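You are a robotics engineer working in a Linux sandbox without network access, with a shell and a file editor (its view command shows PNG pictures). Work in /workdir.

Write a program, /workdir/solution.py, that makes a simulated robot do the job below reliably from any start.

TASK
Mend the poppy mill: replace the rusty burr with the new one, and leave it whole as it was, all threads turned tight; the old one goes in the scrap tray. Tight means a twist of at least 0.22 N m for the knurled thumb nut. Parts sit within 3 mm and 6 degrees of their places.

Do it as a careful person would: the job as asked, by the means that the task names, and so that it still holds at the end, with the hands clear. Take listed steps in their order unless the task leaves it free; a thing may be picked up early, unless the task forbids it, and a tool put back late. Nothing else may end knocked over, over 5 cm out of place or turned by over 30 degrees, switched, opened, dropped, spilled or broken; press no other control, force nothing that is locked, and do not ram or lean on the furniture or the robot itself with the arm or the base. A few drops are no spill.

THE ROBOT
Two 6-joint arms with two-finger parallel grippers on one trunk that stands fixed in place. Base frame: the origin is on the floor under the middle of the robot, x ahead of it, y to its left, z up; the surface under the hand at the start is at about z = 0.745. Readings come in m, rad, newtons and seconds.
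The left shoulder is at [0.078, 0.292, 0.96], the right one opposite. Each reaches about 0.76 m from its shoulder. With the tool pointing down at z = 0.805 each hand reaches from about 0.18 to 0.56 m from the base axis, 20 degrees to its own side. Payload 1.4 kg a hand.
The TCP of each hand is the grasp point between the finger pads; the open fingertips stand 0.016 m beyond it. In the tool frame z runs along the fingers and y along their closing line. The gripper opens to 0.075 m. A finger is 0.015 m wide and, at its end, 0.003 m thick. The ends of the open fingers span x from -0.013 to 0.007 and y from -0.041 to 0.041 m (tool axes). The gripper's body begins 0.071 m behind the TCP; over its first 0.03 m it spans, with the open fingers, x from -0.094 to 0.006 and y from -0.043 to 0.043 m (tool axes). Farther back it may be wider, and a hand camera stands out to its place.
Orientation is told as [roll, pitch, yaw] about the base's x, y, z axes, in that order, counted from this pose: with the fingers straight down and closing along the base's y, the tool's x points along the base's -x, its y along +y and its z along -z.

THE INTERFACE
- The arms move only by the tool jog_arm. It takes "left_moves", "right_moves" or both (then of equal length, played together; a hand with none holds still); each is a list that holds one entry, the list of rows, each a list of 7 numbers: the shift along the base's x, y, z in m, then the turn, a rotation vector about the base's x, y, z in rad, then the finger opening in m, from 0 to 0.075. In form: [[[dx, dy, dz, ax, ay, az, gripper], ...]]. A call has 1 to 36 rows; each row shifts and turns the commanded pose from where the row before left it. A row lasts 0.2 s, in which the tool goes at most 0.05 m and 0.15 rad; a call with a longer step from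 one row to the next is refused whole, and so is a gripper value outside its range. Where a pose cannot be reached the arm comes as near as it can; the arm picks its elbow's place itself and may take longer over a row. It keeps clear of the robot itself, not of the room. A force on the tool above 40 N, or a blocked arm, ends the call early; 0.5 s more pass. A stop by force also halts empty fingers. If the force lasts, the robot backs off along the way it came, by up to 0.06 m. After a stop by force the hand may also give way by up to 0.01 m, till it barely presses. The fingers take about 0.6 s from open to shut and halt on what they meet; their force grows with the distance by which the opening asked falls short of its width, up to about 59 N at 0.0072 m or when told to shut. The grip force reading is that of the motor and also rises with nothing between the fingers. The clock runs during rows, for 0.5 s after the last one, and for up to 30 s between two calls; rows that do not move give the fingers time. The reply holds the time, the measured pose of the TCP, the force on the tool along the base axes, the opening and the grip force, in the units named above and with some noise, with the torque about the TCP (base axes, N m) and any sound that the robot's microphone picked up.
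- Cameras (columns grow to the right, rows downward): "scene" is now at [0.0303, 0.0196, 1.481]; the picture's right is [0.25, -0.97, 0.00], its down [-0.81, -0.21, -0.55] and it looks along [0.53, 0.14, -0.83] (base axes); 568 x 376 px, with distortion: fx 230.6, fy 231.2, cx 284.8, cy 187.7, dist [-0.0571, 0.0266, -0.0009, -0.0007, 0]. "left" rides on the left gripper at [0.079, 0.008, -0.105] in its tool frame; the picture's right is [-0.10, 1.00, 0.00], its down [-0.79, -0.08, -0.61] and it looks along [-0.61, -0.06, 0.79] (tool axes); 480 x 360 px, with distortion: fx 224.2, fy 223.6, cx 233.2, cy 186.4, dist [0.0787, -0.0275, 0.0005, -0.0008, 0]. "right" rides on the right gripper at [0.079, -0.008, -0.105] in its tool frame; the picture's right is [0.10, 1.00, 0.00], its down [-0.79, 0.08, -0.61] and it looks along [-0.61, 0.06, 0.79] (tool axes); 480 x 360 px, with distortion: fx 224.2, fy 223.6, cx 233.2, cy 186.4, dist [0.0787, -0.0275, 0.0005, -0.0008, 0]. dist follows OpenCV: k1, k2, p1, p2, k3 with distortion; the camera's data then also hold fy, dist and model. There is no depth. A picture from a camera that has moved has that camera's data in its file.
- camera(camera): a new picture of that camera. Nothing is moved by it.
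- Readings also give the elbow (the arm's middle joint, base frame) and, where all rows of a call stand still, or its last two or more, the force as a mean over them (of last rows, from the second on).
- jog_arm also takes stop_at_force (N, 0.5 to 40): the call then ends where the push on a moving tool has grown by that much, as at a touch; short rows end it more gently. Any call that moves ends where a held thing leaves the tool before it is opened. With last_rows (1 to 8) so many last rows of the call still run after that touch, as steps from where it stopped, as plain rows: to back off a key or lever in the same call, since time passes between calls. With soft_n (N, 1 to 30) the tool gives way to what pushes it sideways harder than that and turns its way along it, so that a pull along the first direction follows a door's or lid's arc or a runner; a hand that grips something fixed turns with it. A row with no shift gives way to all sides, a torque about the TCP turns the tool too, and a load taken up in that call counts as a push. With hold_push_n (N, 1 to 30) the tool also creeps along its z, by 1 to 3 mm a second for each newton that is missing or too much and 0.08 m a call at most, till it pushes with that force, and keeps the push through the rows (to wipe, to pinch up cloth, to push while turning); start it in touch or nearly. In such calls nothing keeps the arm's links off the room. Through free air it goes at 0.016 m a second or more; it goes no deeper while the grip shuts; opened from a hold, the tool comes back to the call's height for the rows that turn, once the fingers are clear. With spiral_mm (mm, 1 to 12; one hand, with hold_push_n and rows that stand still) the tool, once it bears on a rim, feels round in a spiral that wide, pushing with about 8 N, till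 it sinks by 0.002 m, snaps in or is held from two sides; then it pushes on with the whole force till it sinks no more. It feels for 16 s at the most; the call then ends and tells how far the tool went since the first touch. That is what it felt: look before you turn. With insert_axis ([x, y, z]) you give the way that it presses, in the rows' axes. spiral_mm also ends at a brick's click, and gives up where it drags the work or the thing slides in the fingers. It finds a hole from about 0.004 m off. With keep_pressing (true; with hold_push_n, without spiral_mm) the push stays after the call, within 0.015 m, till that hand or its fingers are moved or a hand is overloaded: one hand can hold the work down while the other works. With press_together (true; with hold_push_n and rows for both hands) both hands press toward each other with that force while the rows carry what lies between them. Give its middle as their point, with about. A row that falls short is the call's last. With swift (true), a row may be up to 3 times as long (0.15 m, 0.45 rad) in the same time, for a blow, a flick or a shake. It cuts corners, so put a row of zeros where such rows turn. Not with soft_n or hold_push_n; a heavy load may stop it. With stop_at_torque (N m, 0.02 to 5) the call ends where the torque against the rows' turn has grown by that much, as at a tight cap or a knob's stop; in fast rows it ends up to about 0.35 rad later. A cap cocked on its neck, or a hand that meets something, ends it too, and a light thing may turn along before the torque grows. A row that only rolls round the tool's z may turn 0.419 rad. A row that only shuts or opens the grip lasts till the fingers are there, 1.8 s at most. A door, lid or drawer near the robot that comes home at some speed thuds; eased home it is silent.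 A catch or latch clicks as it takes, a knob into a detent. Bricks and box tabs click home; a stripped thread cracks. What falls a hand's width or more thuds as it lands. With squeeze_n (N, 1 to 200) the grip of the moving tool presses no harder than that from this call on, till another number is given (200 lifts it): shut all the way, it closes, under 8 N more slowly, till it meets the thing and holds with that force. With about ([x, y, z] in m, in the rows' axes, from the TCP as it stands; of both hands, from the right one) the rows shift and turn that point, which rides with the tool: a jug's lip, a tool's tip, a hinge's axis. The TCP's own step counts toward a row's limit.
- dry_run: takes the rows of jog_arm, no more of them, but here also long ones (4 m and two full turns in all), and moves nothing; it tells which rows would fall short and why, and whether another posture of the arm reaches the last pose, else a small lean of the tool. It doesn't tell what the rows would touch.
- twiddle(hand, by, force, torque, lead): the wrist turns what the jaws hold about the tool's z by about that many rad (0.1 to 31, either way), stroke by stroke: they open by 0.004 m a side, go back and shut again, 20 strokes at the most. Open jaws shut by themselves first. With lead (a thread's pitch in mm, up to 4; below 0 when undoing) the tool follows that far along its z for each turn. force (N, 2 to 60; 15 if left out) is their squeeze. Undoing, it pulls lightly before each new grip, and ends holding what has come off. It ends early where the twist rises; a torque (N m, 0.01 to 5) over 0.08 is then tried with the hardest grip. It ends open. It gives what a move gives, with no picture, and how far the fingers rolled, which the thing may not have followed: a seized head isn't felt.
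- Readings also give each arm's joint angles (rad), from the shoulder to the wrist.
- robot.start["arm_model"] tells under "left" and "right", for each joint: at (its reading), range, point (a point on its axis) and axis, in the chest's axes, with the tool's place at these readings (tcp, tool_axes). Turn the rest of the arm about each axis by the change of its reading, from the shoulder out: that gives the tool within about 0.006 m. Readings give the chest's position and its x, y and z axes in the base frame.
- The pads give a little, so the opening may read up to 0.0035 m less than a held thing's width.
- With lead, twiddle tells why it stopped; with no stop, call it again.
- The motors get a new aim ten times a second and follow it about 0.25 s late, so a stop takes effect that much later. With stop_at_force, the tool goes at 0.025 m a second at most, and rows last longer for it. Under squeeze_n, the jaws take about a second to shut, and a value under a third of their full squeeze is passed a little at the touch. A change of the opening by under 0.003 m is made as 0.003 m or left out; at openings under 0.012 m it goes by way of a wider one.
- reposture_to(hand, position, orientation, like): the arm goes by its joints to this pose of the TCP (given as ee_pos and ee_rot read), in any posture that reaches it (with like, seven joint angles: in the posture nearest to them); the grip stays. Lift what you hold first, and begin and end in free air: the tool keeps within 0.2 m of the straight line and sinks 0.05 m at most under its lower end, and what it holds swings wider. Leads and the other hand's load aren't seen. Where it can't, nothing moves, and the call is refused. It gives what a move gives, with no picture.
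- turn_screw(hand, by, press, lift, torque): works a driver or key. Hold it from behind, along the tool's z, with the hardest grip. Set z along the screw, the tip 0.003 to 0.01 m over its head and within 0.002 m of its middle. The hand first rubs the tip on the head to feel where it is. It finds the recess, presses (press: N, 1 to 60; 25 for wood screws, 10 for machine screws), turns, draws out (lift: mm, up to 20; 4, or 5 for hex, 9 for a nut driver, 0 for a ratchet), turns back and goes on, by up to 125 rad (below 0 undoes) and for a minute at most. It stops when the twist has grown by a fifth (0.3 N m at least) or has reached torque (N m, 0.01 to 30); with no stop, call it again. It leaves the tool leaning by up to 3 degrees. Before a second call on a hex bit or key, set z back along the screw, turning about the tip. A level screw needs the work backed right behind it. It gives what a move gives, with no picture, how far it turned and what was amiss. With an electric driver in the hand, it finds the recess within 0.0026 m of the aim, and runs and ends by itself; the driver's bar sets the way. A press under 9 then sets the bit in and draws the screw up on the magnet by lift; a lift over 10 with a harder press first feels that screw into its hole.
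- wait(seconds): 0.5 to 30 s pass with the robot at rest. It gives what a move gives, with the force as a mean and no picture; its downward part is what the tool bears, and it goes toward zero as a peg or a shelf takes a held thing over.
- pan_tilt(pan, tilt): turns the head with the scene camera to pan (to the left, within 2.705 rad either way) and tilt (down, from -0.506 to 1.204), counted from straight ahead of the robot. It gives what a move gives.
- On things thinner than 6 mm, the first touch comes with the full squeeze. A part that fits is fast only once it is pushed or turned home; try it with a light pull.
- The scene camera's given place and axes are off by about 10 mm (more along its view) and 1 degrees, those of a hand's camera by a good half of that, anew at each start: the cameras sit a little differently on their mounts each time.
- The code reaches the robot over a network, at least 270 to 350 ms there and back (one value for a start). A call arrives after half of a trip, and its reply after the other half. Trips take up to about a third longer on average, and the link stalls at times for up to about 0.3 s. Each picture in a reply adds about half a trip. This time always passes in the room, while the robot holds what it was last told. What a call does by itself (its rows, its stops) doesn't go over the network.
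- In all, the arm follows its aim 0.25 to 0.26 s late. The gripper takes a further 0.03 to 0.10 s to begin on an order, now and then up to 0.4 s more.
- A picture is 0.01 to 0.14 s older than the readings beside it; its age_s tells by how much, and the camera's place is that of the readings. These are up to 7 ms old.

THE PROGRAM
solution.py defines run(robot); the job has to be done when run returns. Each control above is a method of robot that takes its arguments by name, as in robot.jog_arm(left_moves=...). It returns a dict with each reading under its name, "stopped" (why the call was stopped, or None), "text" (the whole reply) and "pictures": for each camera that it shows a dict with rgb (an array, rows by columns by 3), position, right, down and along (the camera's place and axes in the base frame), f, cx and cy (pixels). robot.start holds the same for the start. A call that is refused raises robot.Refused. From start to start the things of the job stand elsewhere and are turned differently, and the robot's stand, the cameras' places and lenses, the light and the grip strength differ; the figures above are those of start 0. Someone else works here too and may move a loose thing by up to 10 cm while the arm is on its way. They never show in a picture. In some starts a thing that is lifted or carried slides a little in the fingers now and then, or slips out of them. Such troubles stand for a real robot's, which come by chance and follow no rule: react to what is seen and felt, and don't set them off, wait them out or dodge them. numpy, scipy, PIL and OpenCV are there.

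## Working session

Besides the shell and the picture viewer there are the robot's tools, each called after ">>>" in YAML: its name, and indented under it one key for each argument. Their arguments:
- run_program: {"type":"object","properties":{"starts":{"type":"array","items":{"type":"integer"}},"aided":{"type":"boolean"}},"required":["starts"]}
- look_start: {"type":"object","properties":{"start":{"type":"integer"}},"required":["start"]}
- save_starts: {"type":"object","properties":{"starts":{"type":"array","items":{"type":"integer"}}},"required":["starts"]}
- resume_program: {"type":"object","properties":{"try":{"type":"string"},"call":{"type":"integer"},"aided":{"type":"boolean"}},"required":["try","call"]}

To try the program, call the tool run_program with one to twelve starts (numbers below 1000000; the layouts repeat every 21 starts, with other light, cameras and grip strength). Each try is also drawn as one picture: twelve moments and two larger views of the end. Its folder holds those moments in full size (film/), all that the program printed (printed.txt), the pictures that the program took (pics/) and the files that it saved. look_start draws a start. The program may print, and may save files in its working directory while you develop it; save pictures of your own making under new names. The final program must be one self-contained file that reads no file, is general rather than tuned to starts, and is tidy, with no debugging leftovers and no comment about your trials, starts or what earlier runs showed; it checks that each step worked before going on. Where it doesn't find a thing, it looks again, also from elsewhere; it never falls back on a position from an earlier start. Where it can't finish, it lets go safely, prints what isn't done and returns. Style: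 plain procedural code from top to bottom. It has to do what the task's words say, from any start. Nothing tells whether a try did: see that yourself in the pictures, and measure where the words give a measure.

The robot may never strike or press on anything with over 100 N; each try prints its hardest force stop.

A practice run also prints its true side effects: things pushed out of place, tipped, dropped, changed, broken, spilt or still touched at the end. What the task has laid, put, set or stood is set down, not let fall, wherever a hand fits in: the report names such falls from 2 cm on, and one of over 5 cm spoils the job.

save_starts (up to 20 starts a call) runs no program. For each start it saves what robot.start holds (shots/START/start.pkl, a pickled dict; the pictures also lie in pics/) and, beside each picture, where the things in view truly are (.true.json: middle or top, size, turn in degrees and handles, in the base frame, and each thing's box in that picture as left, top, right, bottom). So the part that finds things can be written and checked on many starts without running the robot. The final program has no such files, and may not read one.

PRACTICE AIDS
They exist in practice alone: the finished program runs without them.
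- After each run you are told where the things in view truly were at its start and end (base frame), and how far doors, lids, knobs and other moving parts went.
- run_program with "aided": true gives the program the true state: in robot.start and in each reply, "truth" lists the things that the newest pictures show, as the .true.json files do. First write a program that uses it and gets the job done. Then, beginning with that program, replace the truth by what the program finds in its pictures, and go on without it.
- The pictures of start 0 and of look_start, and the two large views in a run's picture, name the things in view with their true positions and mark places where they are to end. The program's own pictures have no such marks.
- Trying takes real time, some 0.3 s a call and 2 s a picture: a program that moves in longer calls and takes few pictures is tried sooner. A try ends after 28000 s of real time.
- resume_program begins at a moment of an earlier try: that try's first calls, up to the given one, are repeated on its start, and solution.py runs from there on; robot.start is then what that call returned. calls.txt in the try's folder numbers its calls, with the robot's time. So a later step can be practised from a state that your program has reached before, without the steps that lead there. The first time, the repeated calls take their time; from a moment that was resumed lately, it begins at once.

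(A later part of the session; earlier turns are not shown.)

```bash
cd /workdir; ls; wc -l src/*; cat src/a_base.py
```

```text
__pycache__
cal1.pkl
cal1.py
cal2.py
collect.py
d
dev.py
ed.py
fdata.pkl
fing.pkl
fingerba.py
fingerba2.py
fits
go.sh
hooks.py
kin0.py
lay.py
lib0.py
map0.py
millba.py
mock.py
mont.py
mot.py
pics
plt0.py
refit.py
replay.py
runs
shapeba.py
shots
solution.py
src
start0
tab.py
v
vis0.py
x_spiral.py
  450 src/a_base.py
  355 src/b_vision.py
  126 src/c_plan.py
  650 src/d_steps.py
 1581 total
"""Mends the poppy mill.

The left hand takes the mill apart, parks the parts on the table and builds it up again with the
new burr. The right hand takes the rusty burr to the scrap tray.

The arms are soft and their readings are off, so every picture of the mill also corrects a model
of the arm that took it. Heights are counted from the table top, and the place of a hand is its
grip point, just behind the finger tips.
"""
from types import SimpleNamespace

import cv2
import numpy as np
from numpy.linalg import inv, norm, solve
from scipy.spatial.transform import Rotation

MM = 0.001
DEG = np.pi / 180
UP = np.array([0.0, 0.0, 1.0])
TABLE = 0.745

# The arms. The joints give like springs, and friction keeps them short of their aim.
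JOINTS = [0, 1, 3, 4, 5, 6]
STIFFNESS = np.array([80.0, 80.0, 80.0, 10.0, 10.0, 10.0])
FRICTION = np.array([0.008, 0.021, 0.019, 0.014, 0.011, 0.009])
LAG = np.array([0.0, 0.0, 0.0, 0.09, 0.09, 0.09])
LEAST_MOVE = np.array([0.0015, 0.003, 0.004, 0.003, 0.003, 0.003])
LOAD_SAG = np.array([0.0, 0.003, 0.003, 0.008, 0.008, 0.0])
ELBOW_LIMIT = 2.6
STAND_FRONT = 0.156
STAND_TOP = 0.135

# Errors of an arm's readings: joint zeros, sag under the reach and under the hand's own weight,
# place of the base, seat of the hand, and a remainder that holds only near one posture.
USUAL_ERRORS = np.r_[np.zeros(6), 0, 0.07, 0, 0.08, 0.04, 0, 0, 0.05, 0.06, 0.03, 0, 0, np.zeros(15)]
ERROR_SPREAD = np.r_[[0.035] * 6, [0.04] * 12, 0.015, 0.015, 0.005, [0.001] * 3, [0.008] * 3,
                     [0.0007] * 3, [0.004] * 3]
REMAINDER = slice(27, 33)

# The hand, in tool axes from the grip point. A finger's outline is given from its pad.
DOWN = np.diag([-1.0, 1.0, -1.0])
GRIP_POINT = np.array([0.0, 0.0, 10.0]) * MM
HAND_MASS = np.array([-40.0, 0.0, -120.0]) * MM
WIDE_OPEN = 0.075
FINGER = np.array([[-55.9, 2.4, -52.1], [-34.5, 1.0, -27.4], [-15.2, 0.1, -4.0], [-4.8, 0.0, 6.0], [6.0, 0.0, 6.0],
                   [6.0, 2.6, 6.0], [7.3, 6.5, -22.0], [7.8, 15.5, -45.0], [8.1, 20.6, -58.0]]) * MM
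FINGER_ROOT = np.array([[9.0, 27.0, -70.0], [9.0, 27.0, -85.0], [-75.0, 3.0, -76.0]]) * MM
RAIL = np.array([[9.0, -70.0, -68.0], [9.0, 70.0, -68.0], [9.0, 70.0, -110.0], [9.0, -70.0, -110.0]]) * MM
BODY = np.r_[np.mgrid[-100:12:7j, -75:75:9j, -66:-65].reshape(3, -1).T,
             np.mgrid[54:104:3j, -28:28:3j, -140:-90:3j].reshape(3, -1).T] * MM

# The mill.
AXLE_TOP = 0.152
AXLE_RADIUS = 0.004
PIN = 0.006
PITCH = 0.00125
FREE_TURNS = 5.6
NUT_GRIP = 0.0105
TWIST = 0.40

world = SimpleNamespace()


class Trouble(Exception):
    """A step did not work."""


# ---------------------------------------------------------------- geometry

def turn(vector):
    return cv2.Rodrigues(np.asarray(vector, float))[0]


def turn_of(R):
    return Rotation.from_matrix(R).as_rotvec()


def axes_of(vectors):
    u, _, v = np.linalg.svd(np.array(vectors, float).T)
    return u @ v


def wrap(angle, period=2 * np.pi):
    return (angle + period / 2) % period - period / 2


def attitude(yaw, lean):
    """Tool axes. With a positive lean the fingers point forward, away from the hand's camera."""
    return turn(yaw * UP) @ turn([0, -lean, 0]) @ DOWN


def yaw_of(R):
    return np.arctan2(-R[0, 1], R[1, 1])


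def heading(yaw):
    return np.array([np.cos(yaw), np.sin(yaw), 0.0])


def circle(count, power=2):
    """Points round a unit circle, or with a high power round a square with blunt corners."""
    angles = np.arange(count) * 2 * np.pi / count
    points = np.c_[np.cos(angles), np.sin(angles), np.zeros(count)]
    return points / norm(points, power, axis=1)[:, None]


def subdivide(corners, count):
    """Evenly spread points on each stretch between corners, and the way the line runs at each."""
    steps = np.diff(corners, axis=0)
    shares = (np.arange(count)[:, None] + 0.5) / count
    return (corners[:-1, None] + shares * steps[:, None]).reshape(-1, 3), np.repeat(steps, count, axis=0)


def both_fingers(points, opening):
    points = points + [0, opening / 2, 0]
    return np.r_[points, points * [1, -1, 1]]


# ---------------------------------------------------------------- the things of the job

def make_thing(name, bands, hue, seat=0, grip=0, width=0, bore=None, marks=None, extras=(), power=2, weight=0):
    """Sizes in mm, weight in N. A band is a cone (low radius, low z, high radius, high z) and an extra is one
    that stands out along the thing's x. The bore is a radius and the z of its mouth. The hue weighs log
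    colours to tell the table from the thing."""
    return SimpleNamespace(name=name, bands=np.array(bands) * MM, hue=np.array(hue, np.float32), seat=seat * MM,
                           grip=grip * MM, width=width * MM, bore=bore and np.array(bore) * MM, marks=marks, power=power,
                           extras=[(np.array([x, 0, 0]) * MM, np.array(band) * MM) for x, band in extras],
                           weight=weight, p=None, R=np.eye(3), doubt=0.0, place="table")


def rings(centres, radius, z):
    """Small level circles along a thing's x, as points and tangents."""
    unit = circle(12)
    points = np.concatenate([unit * radius + [x, 0, z] for x in centres]) * MM
    return points, np.tile(np.cross(UP, unit), (len(centres), 1))


def crank_marks():
    sides = [subdivide(np.array([[18.0, y, 45.0], [56.0, y, 45.0]]) * MM, 10) for y in (-7.0, 7.0)]
    return tuple(np.concatenate(column) for column in zip(*sides, rings([70], 11.5, 78), rings([70], 12, 58)))


def make_things():
    crank = [(x, (9, 40, 9, 46)) for x in (22, 34, 46, 58)] + [(70, (13, 44, 13, 80))]
    burr = dict(bands=[(27, 0, 27, 12)], seat=42, grip=11.5, width=54, bore=(4.5, 12), marks=rings([-16, 16], 2.7, 12),
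                weight=2.6)
    world.foot = make_thing("mill", [(67.3, 7.2, 67.9, 29.2)], (3, -3, 0),
                            marks=rings([-16, 16], 2, 49))
    world.old = make_thing("rusty burr", hue=(0, 3, 0), **burr)
    world.new = make_thing("new burr", hue=(0, 0, -3), **burr)
    world.runner = make_thing("runner", [(27, 0, 27, 14)], (2.5, 0, 0), 54, 12.5, 54, (4.5, 14), rings([-16, 16], 2, 20),
                              weight=3.0)
    world.hopper = make_thing("hopper", [(24, 0, 24, 8), (24, 8, 29.1, 36.3), (15.5, 36.3, 15.5, 48)], (0, 0, 2.5),
                              68, 31, 57, (4.4, 46.4), crank_marks(), extras=crank, weight=5.0)
    world.collar = make_thing("collar", [(12, 0, 12, 12)], (0, 0, -4), 116, 12, 24, (5, 12), weight=0.3)
    world.nut = make_thing("nut", [(17.8, 4, 17.8, 14)], (0, -2, 3), 128, 12, 35, (4, 14), weight=0.8)
    world.cap = make_thing("cap", [(8.8, 0, 8.4, 15.5)], (2, 0, 0), 143, 12.5, 18)
    world.tray = make_thing("scrap tray", [(55.5, 4, 55, 21.5)], (-2, 2, 0), power=12)
    world.stack = [world.old, world.runner, world.hopper, world.collar, world.nut, world.cap]
    world.things = [world.foot, world.tray, world.new] + world.stack
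    for part in world.stack:
        part.place = "mill"
    world.crank_yaw = None
    world.board = None


def mill_shape():
    """The foot with the parts that are on it and what shows of the axle, as one thing."""
    bands = list(world.foot.bands) + [np.array([18, 29.2, 18, 42]) * MM]
    extras = []
    for part in world.stack:
        lift = np.array([0, part.p[2], 0, part.p[2]])
        bands += list(part.bands + lift)
        extras += [(part.R @ middle, band + lift) for middle, band in part.extras if world.crank_yaw is not None]
    if bands[-1][3] < AXLE_TOP:
        bands.append([AXLE_RADIUS, bands[-1][3], AXLE_RADIUS, AXLE_TOP - 0.4 * MM])
    return SimpleNamespace(bands=np.array(bands), extras=extras, p=world.foot.p, R=np.eye(3), bore=None, power=2)


def move_mill(p):
    world.foot.p = np.array([p[0], p[1], 0.0])
    for part in world.stack:
        part.p = world.foot.p + (part.seat if part.p is None else part.p[2]) * UP


def cones(thing):
    """The middle of each cone of a thing in its own axes, with the cone's band."""
    return [(np.zeros(3), band) for band in thing.bands] + thing.extras


def cone_points(middle, band, power=2):
    unit = circle(24, power)
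    return middle + np.r_[unit * band[0] + band[1] * UP, unit * band[2] + band[3] * UP]


# ---------------------------------------------------------------- model of an arm

def make_arm(start, name, side):
    model = start["arm_model"][name]
    origin = np.array(start["chest position"]) - TABLE * UP
    axis = np.array(model["axis"])[JOINTS]
    low, high = np.array(model["range"])[JOINTS].T
    high[2] = min(high[2], ELBOW_LIMIT)
    return SimpleNamespace(name=name, side=side, at=np.array(model["at"])[JOINTS], low=low, high=high,
                           point=np.array(model["point"])[JOINTS] + origin, axis=axis / norm(axis, axis=1)[:, None],
                           tcp=np.array(model["tcp"]) + origin, tool=axes_of(model["tool_axes"]),
                           errors=USUAL_ERRORS.copy(), doubt=np.diag(ERROR_SPREAD ** 2),
                           friction=FRICTION.copy(), bias=np.zeros(6), opening=WIDE_OPEN,
                           part=None, load=0.0, checked_at=None)


def forward(arm, q):
    """Pose and Jacobian of the TCP as the robot reckons them."""
    R, shift, axes, points = np.eye(3), np.zeros(3), [], []
    for axis, point, angle in zip(arm.axis, arm.point, q - arm.at):
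        axes.append(R @ axis)
        points.append(R @ point + shift)
        R = R @ turn(axis * angle)
        shift = points[-1] - R @ point
    p = R @ arm.tcp + shift
    return p, R @ arm.tool, np.c_[np.cross(axes, p - np.array(points)), axes].T


def sag_loads(arm, q):
    _, R, J = forward(arm, q)
    return -J[2], J[3:].T @ np.cross(UP, R @ HAND_MASS)


def true_pose(arm, q):
    """Pose and Jacobian of the grip point, with the arm's known errors taken out."""
    errors = arm.errors
    reach, wrist = sag_loads(arm, q)
    p, R, J = forward(arm, q + errors[0:6] + (errors[6:12] + LOAD_SAG * arm.load) * reach + errors[12:18] * wrist)
    lever = R @ (GRIP_POINT + errors[21:24])
    J[:3] += np.cross(J[3:].T, lever).T
    return p + lever + errors[18:21] + errors[27:30], turn(errors[30:33]) @ R @ turn(errors[24:27]), J


def error_slopes(arm):
    """How the hand's shift and turn depend on each of the arm's errors."""
    _, R, J = true_pose(arm, arm.q)
    reach, wrist = sag_loads(arm, arm.q)
    return np.c_[J, J * reach, J * wrist, np.eye(6, 3), np.kron(np.eye(2), R), np.eye(6)]


def bearing(arm, p):
    return np.arctan2(p[1] - arm.point[0, 1], p[0] - arm.point[0, 0])


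def joints_for(arm, p, R, q=None):
    """Joint readings that truly give a pose, and the angle by which they stay within their ranges."""
    if q is None:
        out = bearing(arm, p)
        q = np.array([-arm.side * out, 0.6, 1.6, 1.0, 1.57, arm.side * wrap(yaw_of(R) - out)])
    for _ in range(20):
        p_now, R_now, J = true_pose(arm, q)
        miss = np.r_[p - p_now, turn_of(R @ R_now.T)]
        if np.abs(miss).max() < 5e-5:
            return q, min((q - arm.low).min(), (arm.high - q).min())
        step = solve(J.T @ J + 1e-5 * np.eye(6), J.T @ miss)
        q = q + step * min(1.0, 0.4 / np.abs(step).max())
    return q, -1.0


def set_joints(arm, q):
    arm.q = q
    arm.p, arm.R, _ = true_pose(arm, q)
    if arm.part:
        arm.part.p, arm.part.R = arm.p + arm.R @ arm.hold_p, arm.R @ arm.hold_R


def read(reply):
    """Take over the readings. The tool's pose is read more finely than the joints, so both count."""
    weights = np.repeat([10.0, 1.0], 3)
    for arm in (world.left, world.right):
        q = np.array(reply[arm.name + "_joint angles"])[JOINTS]
        p, R, J = forward(arm, q)
        R_read = Rotation.from_euler("xyz", reply[arm.name + "_ee_rot"]).as_matrix() @ DOWN
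        miss = np.r_[reply[arm.name + "_ee_pos"] - TABLE * UP - p, turn_of(R_read @ R.T)] * weights
        J = J * weights[:, None]
        set_joints(arm, q + solve(J.T @ J + np.eye(6), J.T @ miss))
        arm.width = reply[arm.name + "_width"]


# ---------------------------------------------------------------- motion

def find_aim(arm, reply):
    """After a pose out of reach the robot's aim is not known, so aim it at where the hand is."""
    try:
        world.robot.reposture_to(hand=arm.name, position=reply[arm.name + "_ee_pos"], orientation=reply[arm.name + "_ee_rot"],
                                 like=reply[arm.name + "_joint angles"])
    except world.robot.Refused:
        pass


def send(arm, commands, **options):
    """Play joint commands, one a row."""
    commands = np.clip(commands, arm.low + 0.01, arm.high + 0.05 * (np.arange(6) == 2) - 0.01)
    p, R, _ = forward(arm, arm.command)
    rows = []
    for q in commands:
        p_next, R_next, _ = forward(arm, q)
        step = np.r_[p_next - p, turn_of(R_next @ R.T)].round(7)
        count = int(max(norm(step[:3]) / 0.049, norm(step[3:]) / 0.148) / (3 if options.get("swift") else 1)) + 1
        rows += [(step / count).tolist() + [float(arm.opening)]] * count
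        p, R = p_next, R_next
    arm.command = commands[-1]
    for begin in range(0, len(rows), 36):
        reply = world.robot.jog_arm(**{arm.name + "_moves": [rows[begin:begin + 36]]}, **options)
        read(reply)
        short = "out of reach" in reply["text"]
        if short:
            find_aim(arm, reply)
        if short or reply["stopped"]:
            arm.command = arm.q
            break
    if arm.part and arm.width < arm.part.width - 0.006:
        part, arm.part, arm.load = arm.part, None, 0.0
        part.place = "lost"
        raise Trouble(f"the {part.name} slipped out of the fingers")
    if short or reply["stopped"]:
        raise Trouble(f"the {arm.name} arm was stopped")


def aim_for(arm, q, push=0.0):
    """The aim that holds the arm in a posture while it bears its load and pushes down with a force."""
    weight = arm.part.weight if arm.part else 0.0
    return q + arm.bias + (weight - push) * forward(arm, q)[2][2] / STIFFNESS


def drive(arm, path, push=0.0, free=True, **options):
    """Follow a joint path, each joint led by its friction, and end by pushing down with a force.
    Moves through free air also teach how much lead each joint needs."""
    start = anchor = arm.q
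    padded = np.vstack([start, path, path[-1]])
    way, commands = np.zeros(6), []
    for behind, q, ahead in zip(padded, path, padded[2:]):
        moved = np.abs(q - anchor) > LEAST_MOVE
        way, anchor = np.where(moved, np.sign(q - anchor), way), np.where(moved, q, anchor)
        commands.append(aim_for(arm, q) + arm.friction * way + LAG * (ahead - behind) / 0.4)
    commands.append(aim_for(arm, path[-1], push) + arm.friction * way)
    arm.load = arm.part.weight if arm.part and push <= 0 else 0.0
    send(arm, commands, **options)
    if free and not push:
        short = np.clip(path[-1] - arm.q, -0.01, 0.01) * (np.abs(arm.q - start) > 0.02)
        arm.bias = arm.bias + 0.3 * short
        arm.friction = np.clip(arm.friction + 0.2 * short * way, 0.5 * FRICTION, 2 * FRICTION)


def press(arm, push):
    """Push down, with the arm eased each time to where the held part leads it, till it sinks no more."""
    for _ in range(6):
        height = arm.p[2]
        drive(arm, [arm.q], push=push)
        if arm.p[2] > height - MM:
            return


def pace(arm, path, step, swing=0.25):
    """Spread a joint path over rows of at most that step and swing, with a soft start and end."""
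    poses = [forward(arm, q) for q in path]
    lengths = np.cumsum([0] + [max(norm(b[0] - a[0]) / step, norm(turn_of(b[1] @ a[1].T)) / swing, 1e-9)
                               for a, b in zip(poses, poses[1:])])
    count = int(1.5 * lengths[-1]) + 1
    times = np.arange(1, count + 1) / count
    reached = (times - np.sin(2 * np.pi * times) / (4 * np.pi)) * lengths[-1]
    return [np.array([np.interp(length, lengths, column) for column in np.transpose(path)]) for length in reached]


def line(arm, p, R):
    """Joint path that takes the hand straight to a pose."""
    swing = turn_of(R @ arm.R.T)
    count = int(max(norm(p - arm.p) / 0.02, norm(swing) / 0.1)) + 1
    path = [arm.q]
    for share in np.arange(1, count + 1) / count:
        q, room = joints_for(arm, arm.p + share * (p - arm.p), turn(share * swing) @ arm.R, path[-1])
        if room < -0.05:
            raise Trouble(f"the {arm.name} hand cannot reach")
        path.append(q)
    return path


def column(arm, q, top):
    """Joint path straight up from a posture to a height, or as far as the arm reaches."""
    p, R, _ = true_pose(arm, q)
    path = [q]
    while p[2] < top - MM:
        p = p + min(0.008, top - p[2]) * UP
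        q, room = joints_for(arm, p, R, q)
        if room < 0.015:
            break
        path.append(q)
    return path


def go(arm, p, R, step=0.04, **options):
    drive(arm, pace(arm, line(arm, p, R), step, 0.13), **options)


def travel(arm, p, R):
    """Go up, across above everything on the table, and down to a pose."""
    goal, room = joints_for(arm, p, R)
    if room < 0:
        raise Trouble(f"the {arm.name} hand cannot reach")
    top = AXLE_TOP + 0.028 + (arm.part.grip if arm.part else 0.012)
    rise, sink = column(arm, arm.q, top), column(arm, goal, top)[::-1]
    legs = [leg for leg in (rise, np.linspace(rise[-1], sink[0], 12), sink) if len(leg) > 1]
    drive(arm, [q for leg in legs for q in pace(arm, leg, 0.06)], swift=True)


def nudge(arm, p, tolerance, leeway=1.2 * MM):
    """Close in on a point with the wrist while friction holds the other joints. The shoulder helps
    where the height is off by more than the leeway."""
    last_way = np.zeros(6)
    for _ in range(6):
        miss = p - arm.p
        level = abs(miss[2]) < leeway
        if level and norm(miss[:2]) < tolerance:
            return
        J = true_pose(arm, arm.q)[2][:3]
        change = np.zeros(6)
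        if level:
            change[3:5] = solve(J[:2, 3:5], miss[:2])
        else:
            change[[1, 3, 4]] = solve(J[:, [1, 3, 4]], miss)
        change[np.abs(change) * norm(J, axis=0) < 0.6 * tolerance] = 0
        way = np.sign(change)
        fresh = aim_for(arm, arm.q) + change + 0.7 * arm.friction * way
        send(arm, [np.where(way * last_way > 0, arm.command + 0.9 * change, fresh)])
        last_way = way


def dip(arm, depth, push=0.0):
    """Lower or raise the hand by the shoulder alone, which keeps it closest to its spot."""
    change = -depth / true_pose(arm, arm.q)[2][2, 1] * (np.arange(6) == 1)
    drive(arm, pace(arm, [arm.q, arm.q + change], 0.004), push=push, free=False)


def go_exactly(arm, p, R, tolerance, step=0.04):
    for _ in range(3):
        go(arm, p, R, step)
        if norm(p - arm.p) < 0.004 and norm(turn_of(R @ arm.R.T)) < 0.02:
            break
    nudge(arm, p, tolerance)


def set_fingers(arm, opening):
    """Work the fingers, with the arm relaxed where it stands."""
    arm.opening = min(opening, WIDE_OPEN)
    send(arm, [arm.q + arm.bias])
```

```bash
cd /workdir; cat src/b_vision.py
```

```text
# ---------------------------------------------------------------- pictures

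def make_view(picture):
    rgb = picture["rgb"].astype(np.float32)
    return SimpleNamespace(rgb=rgb, logs=np.log(rgb + 12), mask=np.zeros(rgb.shape[:2], np.uint8),
                           focus=np.array([picture["f"], picture.get("fy", picture["f"])]),
                           centre=np.array([picture["cx"], picture["cy"]]), dist=picture.get("dist", np.zeros(5)),
                           p=picture["position"] - TABLE * UP,
                           R=axes_of([picture["right"], picture["down"], picture["along"]]))


def pixels(view, points):
    local = (points - view.p) @ view.R
    x, y = np.moveaxis(local[..., :2] / np.maximum(local[..., 2:], MM), -1, 0)
    k1, k2, p1, p2, k3 = view.dist
    r2 = np.minimum(x * x + y * y, 2.2)
    scale = 1 + r2 * (k1 + r2 * (k2 + r2 * k3))
    bent = np.stack([x * scale + 2 * p1 * x * y + p2 * (r2 + 2 * x * x),
                     y * scale + p1 * (r2 + 2 * y * y) + 2 * p2 * x * y], -1)
    return bent * view.focus + view.centre


def sample(image, uv):
    flat = uv.reshape(len(uv), -1, 2).astype(np.float32)
    values = cv2.remap(image, flat, None, cv2.INTER_LINEAR, borderMode=cv2.BORDER_REPLICATE)
    return values.reshape(uv.shape[:-1] + image.shape[2:])


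def covered_by(mask, uv):
    """The mask's value at these pixels; all outside the picture counts as fully covered."""
    u, v = np.moveaxis(np.round(uv).astype(int), -1, 0)
    height, width = mask.shape
    inside = (u > 2) & (v > 2) & (u < width - 3) & (v < height - 3)
    return np.where(inside, mask[v * inside, u * inside], 255)


def paint(mask, view, points, value=255, convex=True):
    if ((points - view.p) @ view.R[:, 2]).min() > 0.002:
        corners = np.round(np.clip(pixels(view, points), -3000, 3000)).astype(np.int32)
        corners = cv2.convexHull(corners) if convex else corners
        cv2.fillPoly(mask, [corners], value)
        cv2.polylines(mask, [corners], True, value, 5)


def altered(original, **changes):
    return SimpleNamespace(**{**vars(original), **changes})


def masked(view, things):
    """The view with these things blanked out."""
    result = altered(view, mask=view.mask.copy())
    for thing in things:
        for middle, band in cones(thing):
            paint(result.mask, view, thing.p + cone_points(middle, band, thing.power) @ thing.R.T)
    return result


def look_from_head():
    return make_view(world.robot.camera(camera="scene")["pictures"]["scene"])


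def place_view(arm, view):
    view.p, view.R = arm.p + arm.R @ arm.camera_p, arm.R @ arm.camera_R


def look(arm):
    """A picture of the hand's camera with the hand blanked out. The wrist may have crept on since
    the last reading; the camera's stated axes tell by how much."""
    view = make_view(world.robot.camera(camera=arm.name)["pictures"][arm.name])
    _, R, J = forward(arm, arm.q)
    set_joints(arm, arm.q + np.r_[0, 0, 0, solve(J[3:, 3:], turn_of(view.R @ arm.stated_camera_R.T @ R.T))])
    place_view(arm, view)
    finger = subdivide(np.r_[FINGER, FINGER_ROOT, FINGER[:1]], 8)[0]
    for shape in np.split(both_fingers(finger, arm.width), 2) + [subdivide(np.r_[RAIL, RAIL[:1]], 12)[0]]:
        paint(view.mask, view, arm.p + shape @ arm.R.T, convex=False)
    return view


# ---------------------------------------------------------------- fitting outlines

def trace(view, points, tangents, outward, pivot):
    """Edge points in a picture: pixel, outward normal, and how the pixel moves with a shift of the
    points and a turn about the pivot."""
    uv = pixels(view, points)
    moves = np.stack([pixels(view, points + 1e-5 * axis) - uv for axis in np.eye(3)], -1) / 1e-5
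    along = np.einsum("nij,nj->ni", moves, tangents)
    normal = along[:, ::-1] * [1, -1] / (norm(along, axis=1)[:, None] + 1e-12)
    normal *= np.where(np.einsum("ni,nij,nj->n", normal, moves, outward) < 0, -1, 1)[:, None]
    return SimpleNamespace(points=points, uv=uv, normal=normal, tint=np.zeros((len(uv), 3)),
                           slope=np.concatenate([moves, np.cross((points - pivot)[:, None], moves)], -1))


def select(edges, chosen):
    return SimpleNamespace(**{name: values[chosen] for name, values in vars(edges).items()})


def outline(view, thing, change=np.zeros(6)):
    """The edges of a thing that show in a view, after a change of its pose (shift and turn).
    Each has the number of its band; those within the thing's silhouette are flagged as inner."""
    p, R = thing.p + change[:3], turn(change[3:]) @ thing.R
    eye = (view.p - p) @ R
    cover, pieces = np.zeros_like(view.mask), []
    for level, (r0, z0, r1, z1) in enumerate(thing.bands):
        unit = circle(int(np.clip(r1 / (0.55 * MM), 36, 96)), thing.power)
        low, high, tangent = unit * r0 + z0 * UP, unit * r1 + z1 * UP, np.roll(unit, -1, 0) - np.roll(unit, 1, 0)
        paint(cover, view, p + np.r_[low, high] @ R.T, level)
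        facing = (np.cross(tangent, high - low) * (eye - low)).sum(1)
        near = facing > 0
        walls = np.flatnonzero(near != np.roll(near, 1))
        walls -= np.abs(facing[walls - 1]) < np.abs(facing[walls])
        if level == 0 or r0 > thing.bands[level - 1, 2] + MM or z0 > thing.bands[level - 1, 3] + MM:
            pieces.append((low[near], tangent[near], level, False))
        pieces.append((high[~near], tangent[~near], level, False))
        pieces += [(*subdivide(np.array([low[i], high[i]]), int((z1 - z0) / (3 * MM))), level, False) for i in walls]
        if thing.bore is not None and not (thing.bands[level + 1:, 0] > r1 - MM).any():
            pieces.append((high[near], tangent[near], level, True))
    for middle, band in thing.extras:
        paint(cover, view, p + cone_points(middle, band) @ R.T, int(np.searchsorted(thing.bands[:, 3], band[1])))
    if thing.bore is not None:
        pieces.append((circle(12) * thing.bore[0] + thing.bore[1] * UP, np.cross(UP, circle(12)), level, True))
    points, tangents = (np.concatenate([piece[i] for piece in pieces]) for i in (0, 1))
    edges = trace(view, p + points @ R.T, tangents @ R.T, points * [1, 1, 0] @ R.T, p)
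    edges.level, edges.inner = (np.concatenate([[piece[i]] * len(piece[0]) for piece in pieces]) for i in (2, 3))
    edges.inner = edges.inner > 0
    edges.shown = covered_by(np.maximum(cover, view.mask), edges.uv) <= edges.level
    return edges


def edge_strength(steps, tint):
    """A step in colour counts along the edge's tint, or by its size where the edge has none."""
    return np.where(tint.any(-1), np.maximum((steps * tint).sum(-1), 0), norm(steps, axis=-1))


def find_edges(view, edges, window):
    """How far along its normal the best edge lies from each point, and how strong that edge is."""
    offsets = np.arange(-window - 1.5, window + 1.6, 0.5)
    beside = np.array([-1.0, 0.0, 1.0])[:, None] * (edges.normal[:, ::-1] * [-1, 1])[:, None, None]
    across = offsets[:, None, None] * edges.normal[:, None, None]
    profile = sample(view.rgb, edges.uv[:, None, None] + across + beside).mean(2)
    strength, offsets = edge_strength(profile[:, 4:] - profile[:, :-4], edges.tint[:, None]), offsets[3:-3]
    before, here, after = strength[:, :-2], strength[:, 1:-1], strength[:, 2:]
    score = ((here >= before) & (here > after)) * here * np.exp(-0.5 * (offsets / window) ** 2)
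    best = np.arange(len(score)), score.argmax(1)
    bend = np.minimum(before[best] - 2 * here[best] + after[best], -1e-6)
    return offsets[best[1]] + 0.25 * (before[best] - after[best]) / bend, here[best] * (score[best] > 0)


def refine(view, edges_at, doubt, change, windows):
    """Draw edges onto those of the picture. Gives the change of pose, the doubt left in it, and
    the share of the edges that the picture bears out."""
    doubt_left, share = doubt, 0.0
    for window in windows:
        edges = edges_at(change)
        if len(edges.uv) < 8:
            return change, doubt, 0.0
        offset, strength = find_edges(view, edges, window)
        slope = np.einsum("ni,nij->nj", edges.normal, edges.slope)
        found = strength > np.where(edges.tint.any(1), 8, 14)
        offset = np.where(found, offset, 0) + slope @ change
        for _ in range(4):
            miss = offset - slope @ change
            weights = found / (1 + (4 * miss / window) ** 2) / 0.5 ** 2
            doubt_left = inv(inv(doubt) + slope.T @ (weights[:, None] * slope))
            change = doubt_left @ slope.T @ (weights * offset)
        share = np.mean(found & (np.abs(offset - slope @ change) < 1))
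    return change, doubt_left, share


def scatter(view, edges, doubt):
    """The change of pose, among many within the doubt, that puts most points on edges."""
    random = np.random.default_rng(0)
    root, best = np.linalg.cholesky(doubt), np.zeros(6)
    for spread, gap in ((1.3, 2.0), (0.5, 1.5), (0.2, 1.0)) if len(edges.uv) else ():
        trials = best + spread * np.r_[np.zeros((1, 6)), random.normal(size=(700, 6))]
        uv = edges.uv + np.einsum("nij,tj->tni", edges.slope, trials @ root.T)
        steps = sample(view.rgb, uv + gap * edges.normal) - sample(view.rgb, uv - gap * edges.normal)
        score = np.tanh(edge_strength(steps, edges.tint) / 60).mean(1) - 0.003 * (trials ** 2).sum(1)
        best = trials[score.argmax()]
    return root @ best


def fit(view, thing, doubt):
    """Fit a thing whose pose is nearly known. Gives the share of edges seen, with place and axes."""
    def edges_at(change):
        edges = outline(view, thing, change)
        return select(edges, edges.shown)

    change, _, share = refine(view, edges_at, doubt, scatter(view, edges_at(np.zeros(6)), doubt), (3, 2, 2))
    return share, thing.p + change[:3], turn(change[3:]) @ thing.R


def sweep(view, thing, reach):
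    """Slide a thing's silhouette over the table, within a reach in x and y.
    Gives the best score, which is at most 1, with its place and axes."""
    pixel = norm(thing.p - view.p) / view.focus[0]
    gap = max(1.5, 0.14 * thing.bands[:, 2].max() / pixel)
    xs, ys = (np.linspace(-r, r, 2 * int(r / (0.7 * gap * pixel)) + 3) for r in np.ones(2) * reach)
    tone = cv2.GaussianBlur(view.logs @ thing.hue, (0, 0), gap / 3)
    best = -1.0, thing.p, thing.R
    for yaw in np.arange(0, 90, 90 if thing.power == 2 else 10) * DEG:
        edges = outline(view, thing, np.r_[0, 0, 0, yaw * UP])
        edges = select(edges, ~edges.inner & (edges.level < 2))
        for x in xs:
            shifts = np.c_[np.full(len(ys), x), ys, np.zeros(len(ys))]
            uv = pixels(view, edges.points + shifts[:, None])
            contrast = sample(tone, uv + gap * edges.normal) - sample(tone, uv - gap * edges.normal)
            shown = covered_by(view.mask, uv) == 0
            score = (np.tanh(np.maximum(contrast, -0.3)) * shown).sum(1) / np.maximum(shown.sum(1), 0.55 * len(edges.uv))
            if score.max() > best[0]:
                best = score.max(), thing.p + shifts[score.argmax()], turn(yaw * UP) @ thing.R
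    return best


def measure_yaw(view, thing, span):
    """Turn a thing about its axis, by up to the span, to where its marks lie on edges.
    Gives how well they stand out there, or 0 if they do not."""
    points, tangents = thing.marks
    angles = np.arange(-np.pi, np.pi, DEG)
    scores = []
    for angle in angles:
        R = thing.R @ turn(angle * UP)
        edges = trace(view, thing.p + points @ R.T, tangents @ R.T, points, thing.p)
        steps = sample(view.rgb, edges.uv + edges.normal) - sample(view.rgb, edges.uv - edges.normal)
        shown = covered_by(view.mask, edges.uv) == 0
        scores.append((np.tanh(norm(steps, axis=1) / 70) * shown).sum() / max(shown.sum(), 0.5 * len(shown)))
    scores = np.array(scores) - np.median(scores)
    best = np.where(np.abs(angles) <= span, scores, -1).argmax()
    if scores[best] < 0.12:
        return 0.0
    around = np.arange(-6, 7)
    weights = np.maximum(scores[(best + around) % len(scores)] - 0.6 * scores[best], 0)
    thing.R = thing.R @ turn((angles[best] + np.average(around, weights=weights) * DEG) * UP)
    return scores[best]


# ---------------------------------------------------------------- what the pictures tell

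def calibrate_camera(arm):
    """Find how the hand's camera truly sits by the outline of the open fingers."""
    view = look(arm)
    view.p, view.R = arm.camera_p, arm.camera_R
    points, tangents = (values[3:] for values in subdivide(FINGER, 6))
    points, tangents = both_fingers(points, arm.width), np.r_[tangents, tangents * [1, -1, 1]]

    def edges_at(change):
        moved = view.p + change[:3] + (points - view.p) @ turn(change[3:]).T
        edges = trace(view, moved, tangents, tangents, view.p)
        along = pixels(view, moved + 0.01 * tangents) - edges.uv
        edges.normal = along[:, ::-1] * [1, -1] * np.sign(points[:, 1:2]) / norm(along, axis=1)[:, None]
        edges.tint[:] = 0.58
        return edges

    edges = edges_at(np.zeros(6))
    tone = cv2.GaussianBlur(view.logs.mean(2), (0, 0), 2.0)
    shifts = np.mgrid[-16:17, -10:11, -18:19:2].reshape(3, -1).T * MM @ view.R.T
    uv = pixels(view, points + shifts[:, None])
    score = np.clip(sample(tone, uv + edges.normal) - sample(tone, uv - edges.normal), -0.05, 0.15).mean(1)
    doubt = np.diag(np.repeat([0.01, 0.008], 3) ** 2)
    change, _, share = refine(view, edges_at, doubt, np.r_[shifts[score.argmax()], 0, 0, 0], (5, 3, 2, 2))
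    if share > 0.6:
        back = turn(-change[3:])
        arm.camera_p, arm.camera_R = arm.camera_p - back @ change[:3], back @ arm.camera_R
    return share > 0.6


def forget_remainder(arm):
    """What was learnt of the arm's errors near one posture fades as the arm leaves that posture."""
    fade = np.ones(len(arm.errors))
    fade[REMAINDER] = 0.0 if arm.checked_at is None else np.exp(-norm(arm.q - arm.checked_at) / 0.6)
    arm.errors = arm.errors * fade
    arm.doubt = arm.doubt * np.outer(fade, fade) + np.diag((1 - fade ** 2) * (ERROR_SPREAD * (2.5 if arm.part else 1)) ** 2)
    set_joints(arm, arm.q)


def fit_upright(view, thing, shape, doubt, rough, rough_doubt):
    """Fit a thing from a rough start. The foot and the tray have strong edges within their outline,
    so where the fit is poor it is tried again from one that goes by their hue alone."""
    plain = thing in (world.foot, world.tray)

    def edges_at(change, levels=99):
        edges = outline(view, shape, change)
        edges.tint[edges.level == 0] = plain * thing.hue / norm(thing.hue)
        return select(edges, edges.shown & (edges.level < levels) & ((edges.level != 1) | (not plain)))

    def fit_from(start, doubt_left, *_):
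        return refine(view, edges_at, doubt, start + scatter(view, edges_at(start), 2 * doubt_left), (3, 2, 2))

    fits, rim = [fit_from(rough, rough_doubt)], edges_at(rough, 1)
    if plain and len(rim.uv) and fits[0][2] < 0.9:
        tone = view.logs @ thing.hue
        tone = np.clip(tone - np.median(sample(tone, rim.uv + 12 * rim.normal)), -0.9, 0)
        for image in (view.rgb, tone[..., None] * 30 * thing.hue):
            fits.append(fit_from(*refine(altered(view, rgb=image), lambda change: edges_at(change, 1), doubt, rough, (10, 5, 3))))
    return max(fits, key=lambda result: result[2])


def sight(arm, view, thing, reach=0.0):
    """Find a thing that stands on the table, where it was or within a reach of that. The fit
    corrects both the thing's place and the arm's errors. Tells whether the thing was seen."""
    forget_remainder(arm)
    place_view(arm, view)
    others = [mill_shape() if other is world.foot else other for other in world.things
              if other is not thing and other.place in ("table", "hand")]
    clear = masked(view, others)
    slopes = -error_slopes(arm)
    slopes[:3] += np.cross(slopes[3:].T, thing.p - arm.p).T
    arm_doubt = slopes @ arm.doubt @ slopes.T
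    score, p, R = sweep(clear, thing, reach + 3 * np.sqrt(arm_doubt[0, 0] + arm_doubt[1, 1] + thing.doubt ** 2) + 0.004)
    if score < 0.5:
        return False

    across = np.c_[np.linalg.svd([p - view.p])[2][1:], np.zeros((2, 3))]
    offset, blur = across[:, :3] @ (p - thing.p), (0.1 * thing.bands[0, 0] + 0.7 * MM) ** 2 * np.eye(2)
    own = np.diag(np.square([thing.doubt, thing.doubt, 0.1 * thing.doubt, 0, 0, 5 * DEG * (thing.power > 2)]) + 1e-10)
    if reach and offset @ solve(across @ (arm_doubt + own) @ across.T + blur, offset) > 16:
        own[0, 0] = own[1, 1] = reach ** 2
    doubt = arm_doubt + own
    gain = doubt @ across.T @ inv(across @ doubt @ across.T + blur)
    shape = mill_shape() if thing is world.foot else altered(thing, R=R)
    change, doubt_left, share = fit_upright(clear, thing, shape, doubt, gain @ offset, doubt - gain @ across @ doubt)
    if share < 0.55 or change @ solve(doubt, change) > 60:
        return False

    gain = arm.doubt @ slopes.T @ inv(doubt)
    arm.errors = arm.errors + gain @ change
    arm.doubt = arm.doubt - gain @ (doubt - doubt_left) @ gain.T
    arm.checked_at = arm.q
    set_joints(arm, arm.q)
    place_view(arm, view)
    moved = own @ solve(doubt, change)
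    thing.p, thing.R, thing.doubt = thing.p + moved[:3] * [1, 1, 0], turn(moved[5] * UP) @ R, min(thing.doubt, 3 * MM)
    move_mill(world.foot.p)
    return True


def sight_held(arm, view):
    """Measure how the held part sits between the fingers, unless the picture shows it much worse
    than an earlier one did. The tilt of a flat part shows poorly, so that is changed only where
    nothing else explains the picture. Tells whether the part was seen."""
    part = arm.part
    closing, axis = arm.R[:, 1], part.R[:, 2]
    axes = np.kron(np.eye(2), np.c_[np.cross(closing, axis), closing, axis])
    roll = 1.5 if part is world.hopper else 0.1
    needed = max(0.55, arm.hold_share - 0.2)
    for shift, tilt in ((2.5, roll), (7.0, 6.0)):
        spread = np.array([shift * MM, (0.6 + roll / 2) * MM, shift * MM / 2, roll * DEG, tilt * DEG, 0.1 * DEG])
        share, p, R = fit(view, part, axes @ np.diag(spread ** 2) @ axes.T)
        if share > needed:
            arm.hold_p, arm.hold_R, arm.hold_share = arm.R.T @ (p - arm.p), arm.R.T @ R, max(share, arm.hold_share)
            set_joints(arm, arm.q)
            return True
        needed = max(needed, share + 0.15)
    return False
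```

```bash
cd /workdir; cat src/c_plan.py
```

```text
# ---------------------------------------------------------------- choosing attitudes and spots

def obstacles(ignored):
    """Upright cylinders (x, y, radius, top) round all that stands on the table but the ignored
    things. Of an ignored mill the crank's knob still counts."""
    solids = [(thing, cones(thing)) for thing in world.things
              if thing.place == "table" and thing is not world.foot and thing not in ignored]
    mill = mill_shape()
    solids.append((mill, mill.extras[-1:] if world.foot in ignored else cones(mill)))
    rows = [[*(thing.p + thing.R @ middle)[:2], max(r0, r1) * (1 if thing.power == 2 else 1.35), thing.p[2] + top]
            for thing, parts in solids for middle, (r0, _, r1, top) in parts]
    return np.array(rows + [[*world.board[:2], 0.115, 0.012]] * (world.new not in ignored)).reshape(-1, 4)


def clearance(points, cylinders):
    beside = norm(points[:, None, :2] - cylinders[:, :2], axis=2) - cylinders[:, 2]
    return np.maximum(beside, points[:, 2:] - cylinders[:, 3]).min(initial=1.0)


def opening_for(part):
    return min(part.width + 0.022, WIDE_OPEN)


def hand_points(opening):
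    return np.r_[BODY, both_fingers(subdivide(np.r_[FINGER, FINGER_ROOT], 3)[0], opening)]


def room_to_stand(arm, q, hand):
    """How far the hand is from the robot's own stand, as the robot reckons it."""
    p, R, _ = forward(arm, q)
    points = p + (GRIP_POINT + hand) @ R.T
    return points[points[:, 2] < STAND_TOP, 0].min(initial=1.0) - STAND_FRONT


def attitudes(arm, part, place, choices, on_mill=False):
    """Those of the choices (yaw, lean) in which the hand can take a part at a place and lift it
    straight up without touching anything else, roomy ones first. More room is asked for where the
    part is yet to be laid, as it may come to lie a little off."""
    spare = 0.0 if on_mill or place is part.p else 0.008
    cylinders = obstacles([part, world.foot] if on_mill else [part])
    hand = hand_points(opening_for(part))
    p = place + part.grip * UP
    top = (AXLE_TOP + 0.009 if on_mill else 0.09) + part.grip
    cramped = []
    for yaw, lean in choices:
        R = attitude(yaw, lean)
        if abs(wrap(yaw - bearing(arm, p))) > 120 * DEG or clearance(p + hand @ R.T, cylinders) < 0.006 + spare:
            continue
        q, room_above = joints_for(arm, np.r_[p[:2], top], R)
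        q, room = joints_for(arm, p, R, q) if room_above > 0 else (q, 0.0)
        if room_to_stand(arm, q, hand) < spare:
            continue
        room = min(room, room_above) - 5 * spare
        if room > 0.1:
            yield yaw, lean
        elif room > 0.01:
            cramped.append((-room, yaw, lean))
    for _, yaw, lean in sorted(cramped):
        yield yaw, lean


def first(options, what):
    for option in options:
        return option
    raise Trouble(f"there is no way to {what}")


def sideways(arm, p, leans):
    """Choices with the hand turned across the arm, where it reaches far although it leans back."""
    yaws = (95, 100, 104, 107, 110, 112, 114, 85, 70, -95, -104, -110, 50, -70, 25, -50, 0, -25)
    return [(bearing(arm, p) + yaw * DEG, lean) for lean in leans for yaw in yaws]


def ahead(arm, p, leans):
    yaws = (0, 15, -15, 30, -30, 50, -50, 70, -70, 90, -90)
    return [(bearing(arm, p) + yaw * DEG, lean) for yaw in yaws for lean in leans]


def mill_attitude(part):
    """The hopper is held with the crank between the fingers. For all else the hand leans back, so
    that the axle passes in front of it and the camera looks down along the axle."""
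    arm, place = world.left, world.foot.p + part.seat * UP
    choices = sideways(arm, place, np.array([-20, -26]) * DEG)
    if part is world.hopper:
        choices = [(yaw_of(part.R if part.place == "mill" else world.runner.R) + (side + skew) * DEG, lean * DEG)
                   for lean in (0, 8, -10, 15, -20, 22, 28) for skew in (0, 10, -10, 22, -22) for side in (0, 180)]
    return first(attitudes(arm, part, place, choices, True), f"reach the {part.name} on the mill")


def free_spots(part, near):
    """Places on the bare table in front of the mill with room for a part and the fingers, nearest first.
    The tall hopper stays out of the hand's way at the mill, and all stays off the spot for the right hand."""
    cylinders = obstacles([])
    if part is not world.old and world.old.place == "mill":
        cylinders = np.r_[cylinders, [[*world.handover[:2], 0.11 if part.extras else 0.04, 1]]]
    if part.extras:
        cylinders = np.r_[cylinders, [[*world.foot.p[:2], 0.15, 1]]]
    spots = np.mgrid[0.26:0.43:0.02, -0.16:0.47:0.02, 0:1].reshape(3, -1).T
    spots = spots[np.argsort(norm(spots - near, axis=1))]
    return [spot for spot in spots if clearance(spot[None] - UP, cylinders) > part.width / 2 + 0.04]


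def gaze(arm, target, yaw, lean, height):
    """Bring the hand to where its camera sees a point just short of the finger tips, or as near
    to that as the arm reaches. The yaw is counted from the arm's own direction."""
    out = bearing(arm, target)
    R = attitude(out + yaw, lean)
    beside = np.array([0.018, 0.0, 0.0])
    ray = R @ (beside - arm.camera_p)
    p = target - R @ beside
    p = p + ray * (height - p[2]) / ray[2]
    hand, cylinders = hand_points(WIDE_OPEN), obstacles([])
    for shift in sorted(np.arange(-0.4, 0.15, 0.01), key=abs):
        place = p + shift * heading(out)
        while clearance(place + hand @ R.T, cylinders) < 0.012:
            place = place + 0.01 * UP
        q, room = joints_for(arm, place, R)
        if room > 0.05 and room_to_stand(arm, q, hand) > 0.01:
            return travel(arm, place, R)
    raise Trouble(f"the {arm.name} hand finds no place to look from")


def rest(arm):
    travel(arm, np.array([0.24, 0.47 * arm.side, 0.22]), attitude(0.6 * arm.side, 0.1))
```

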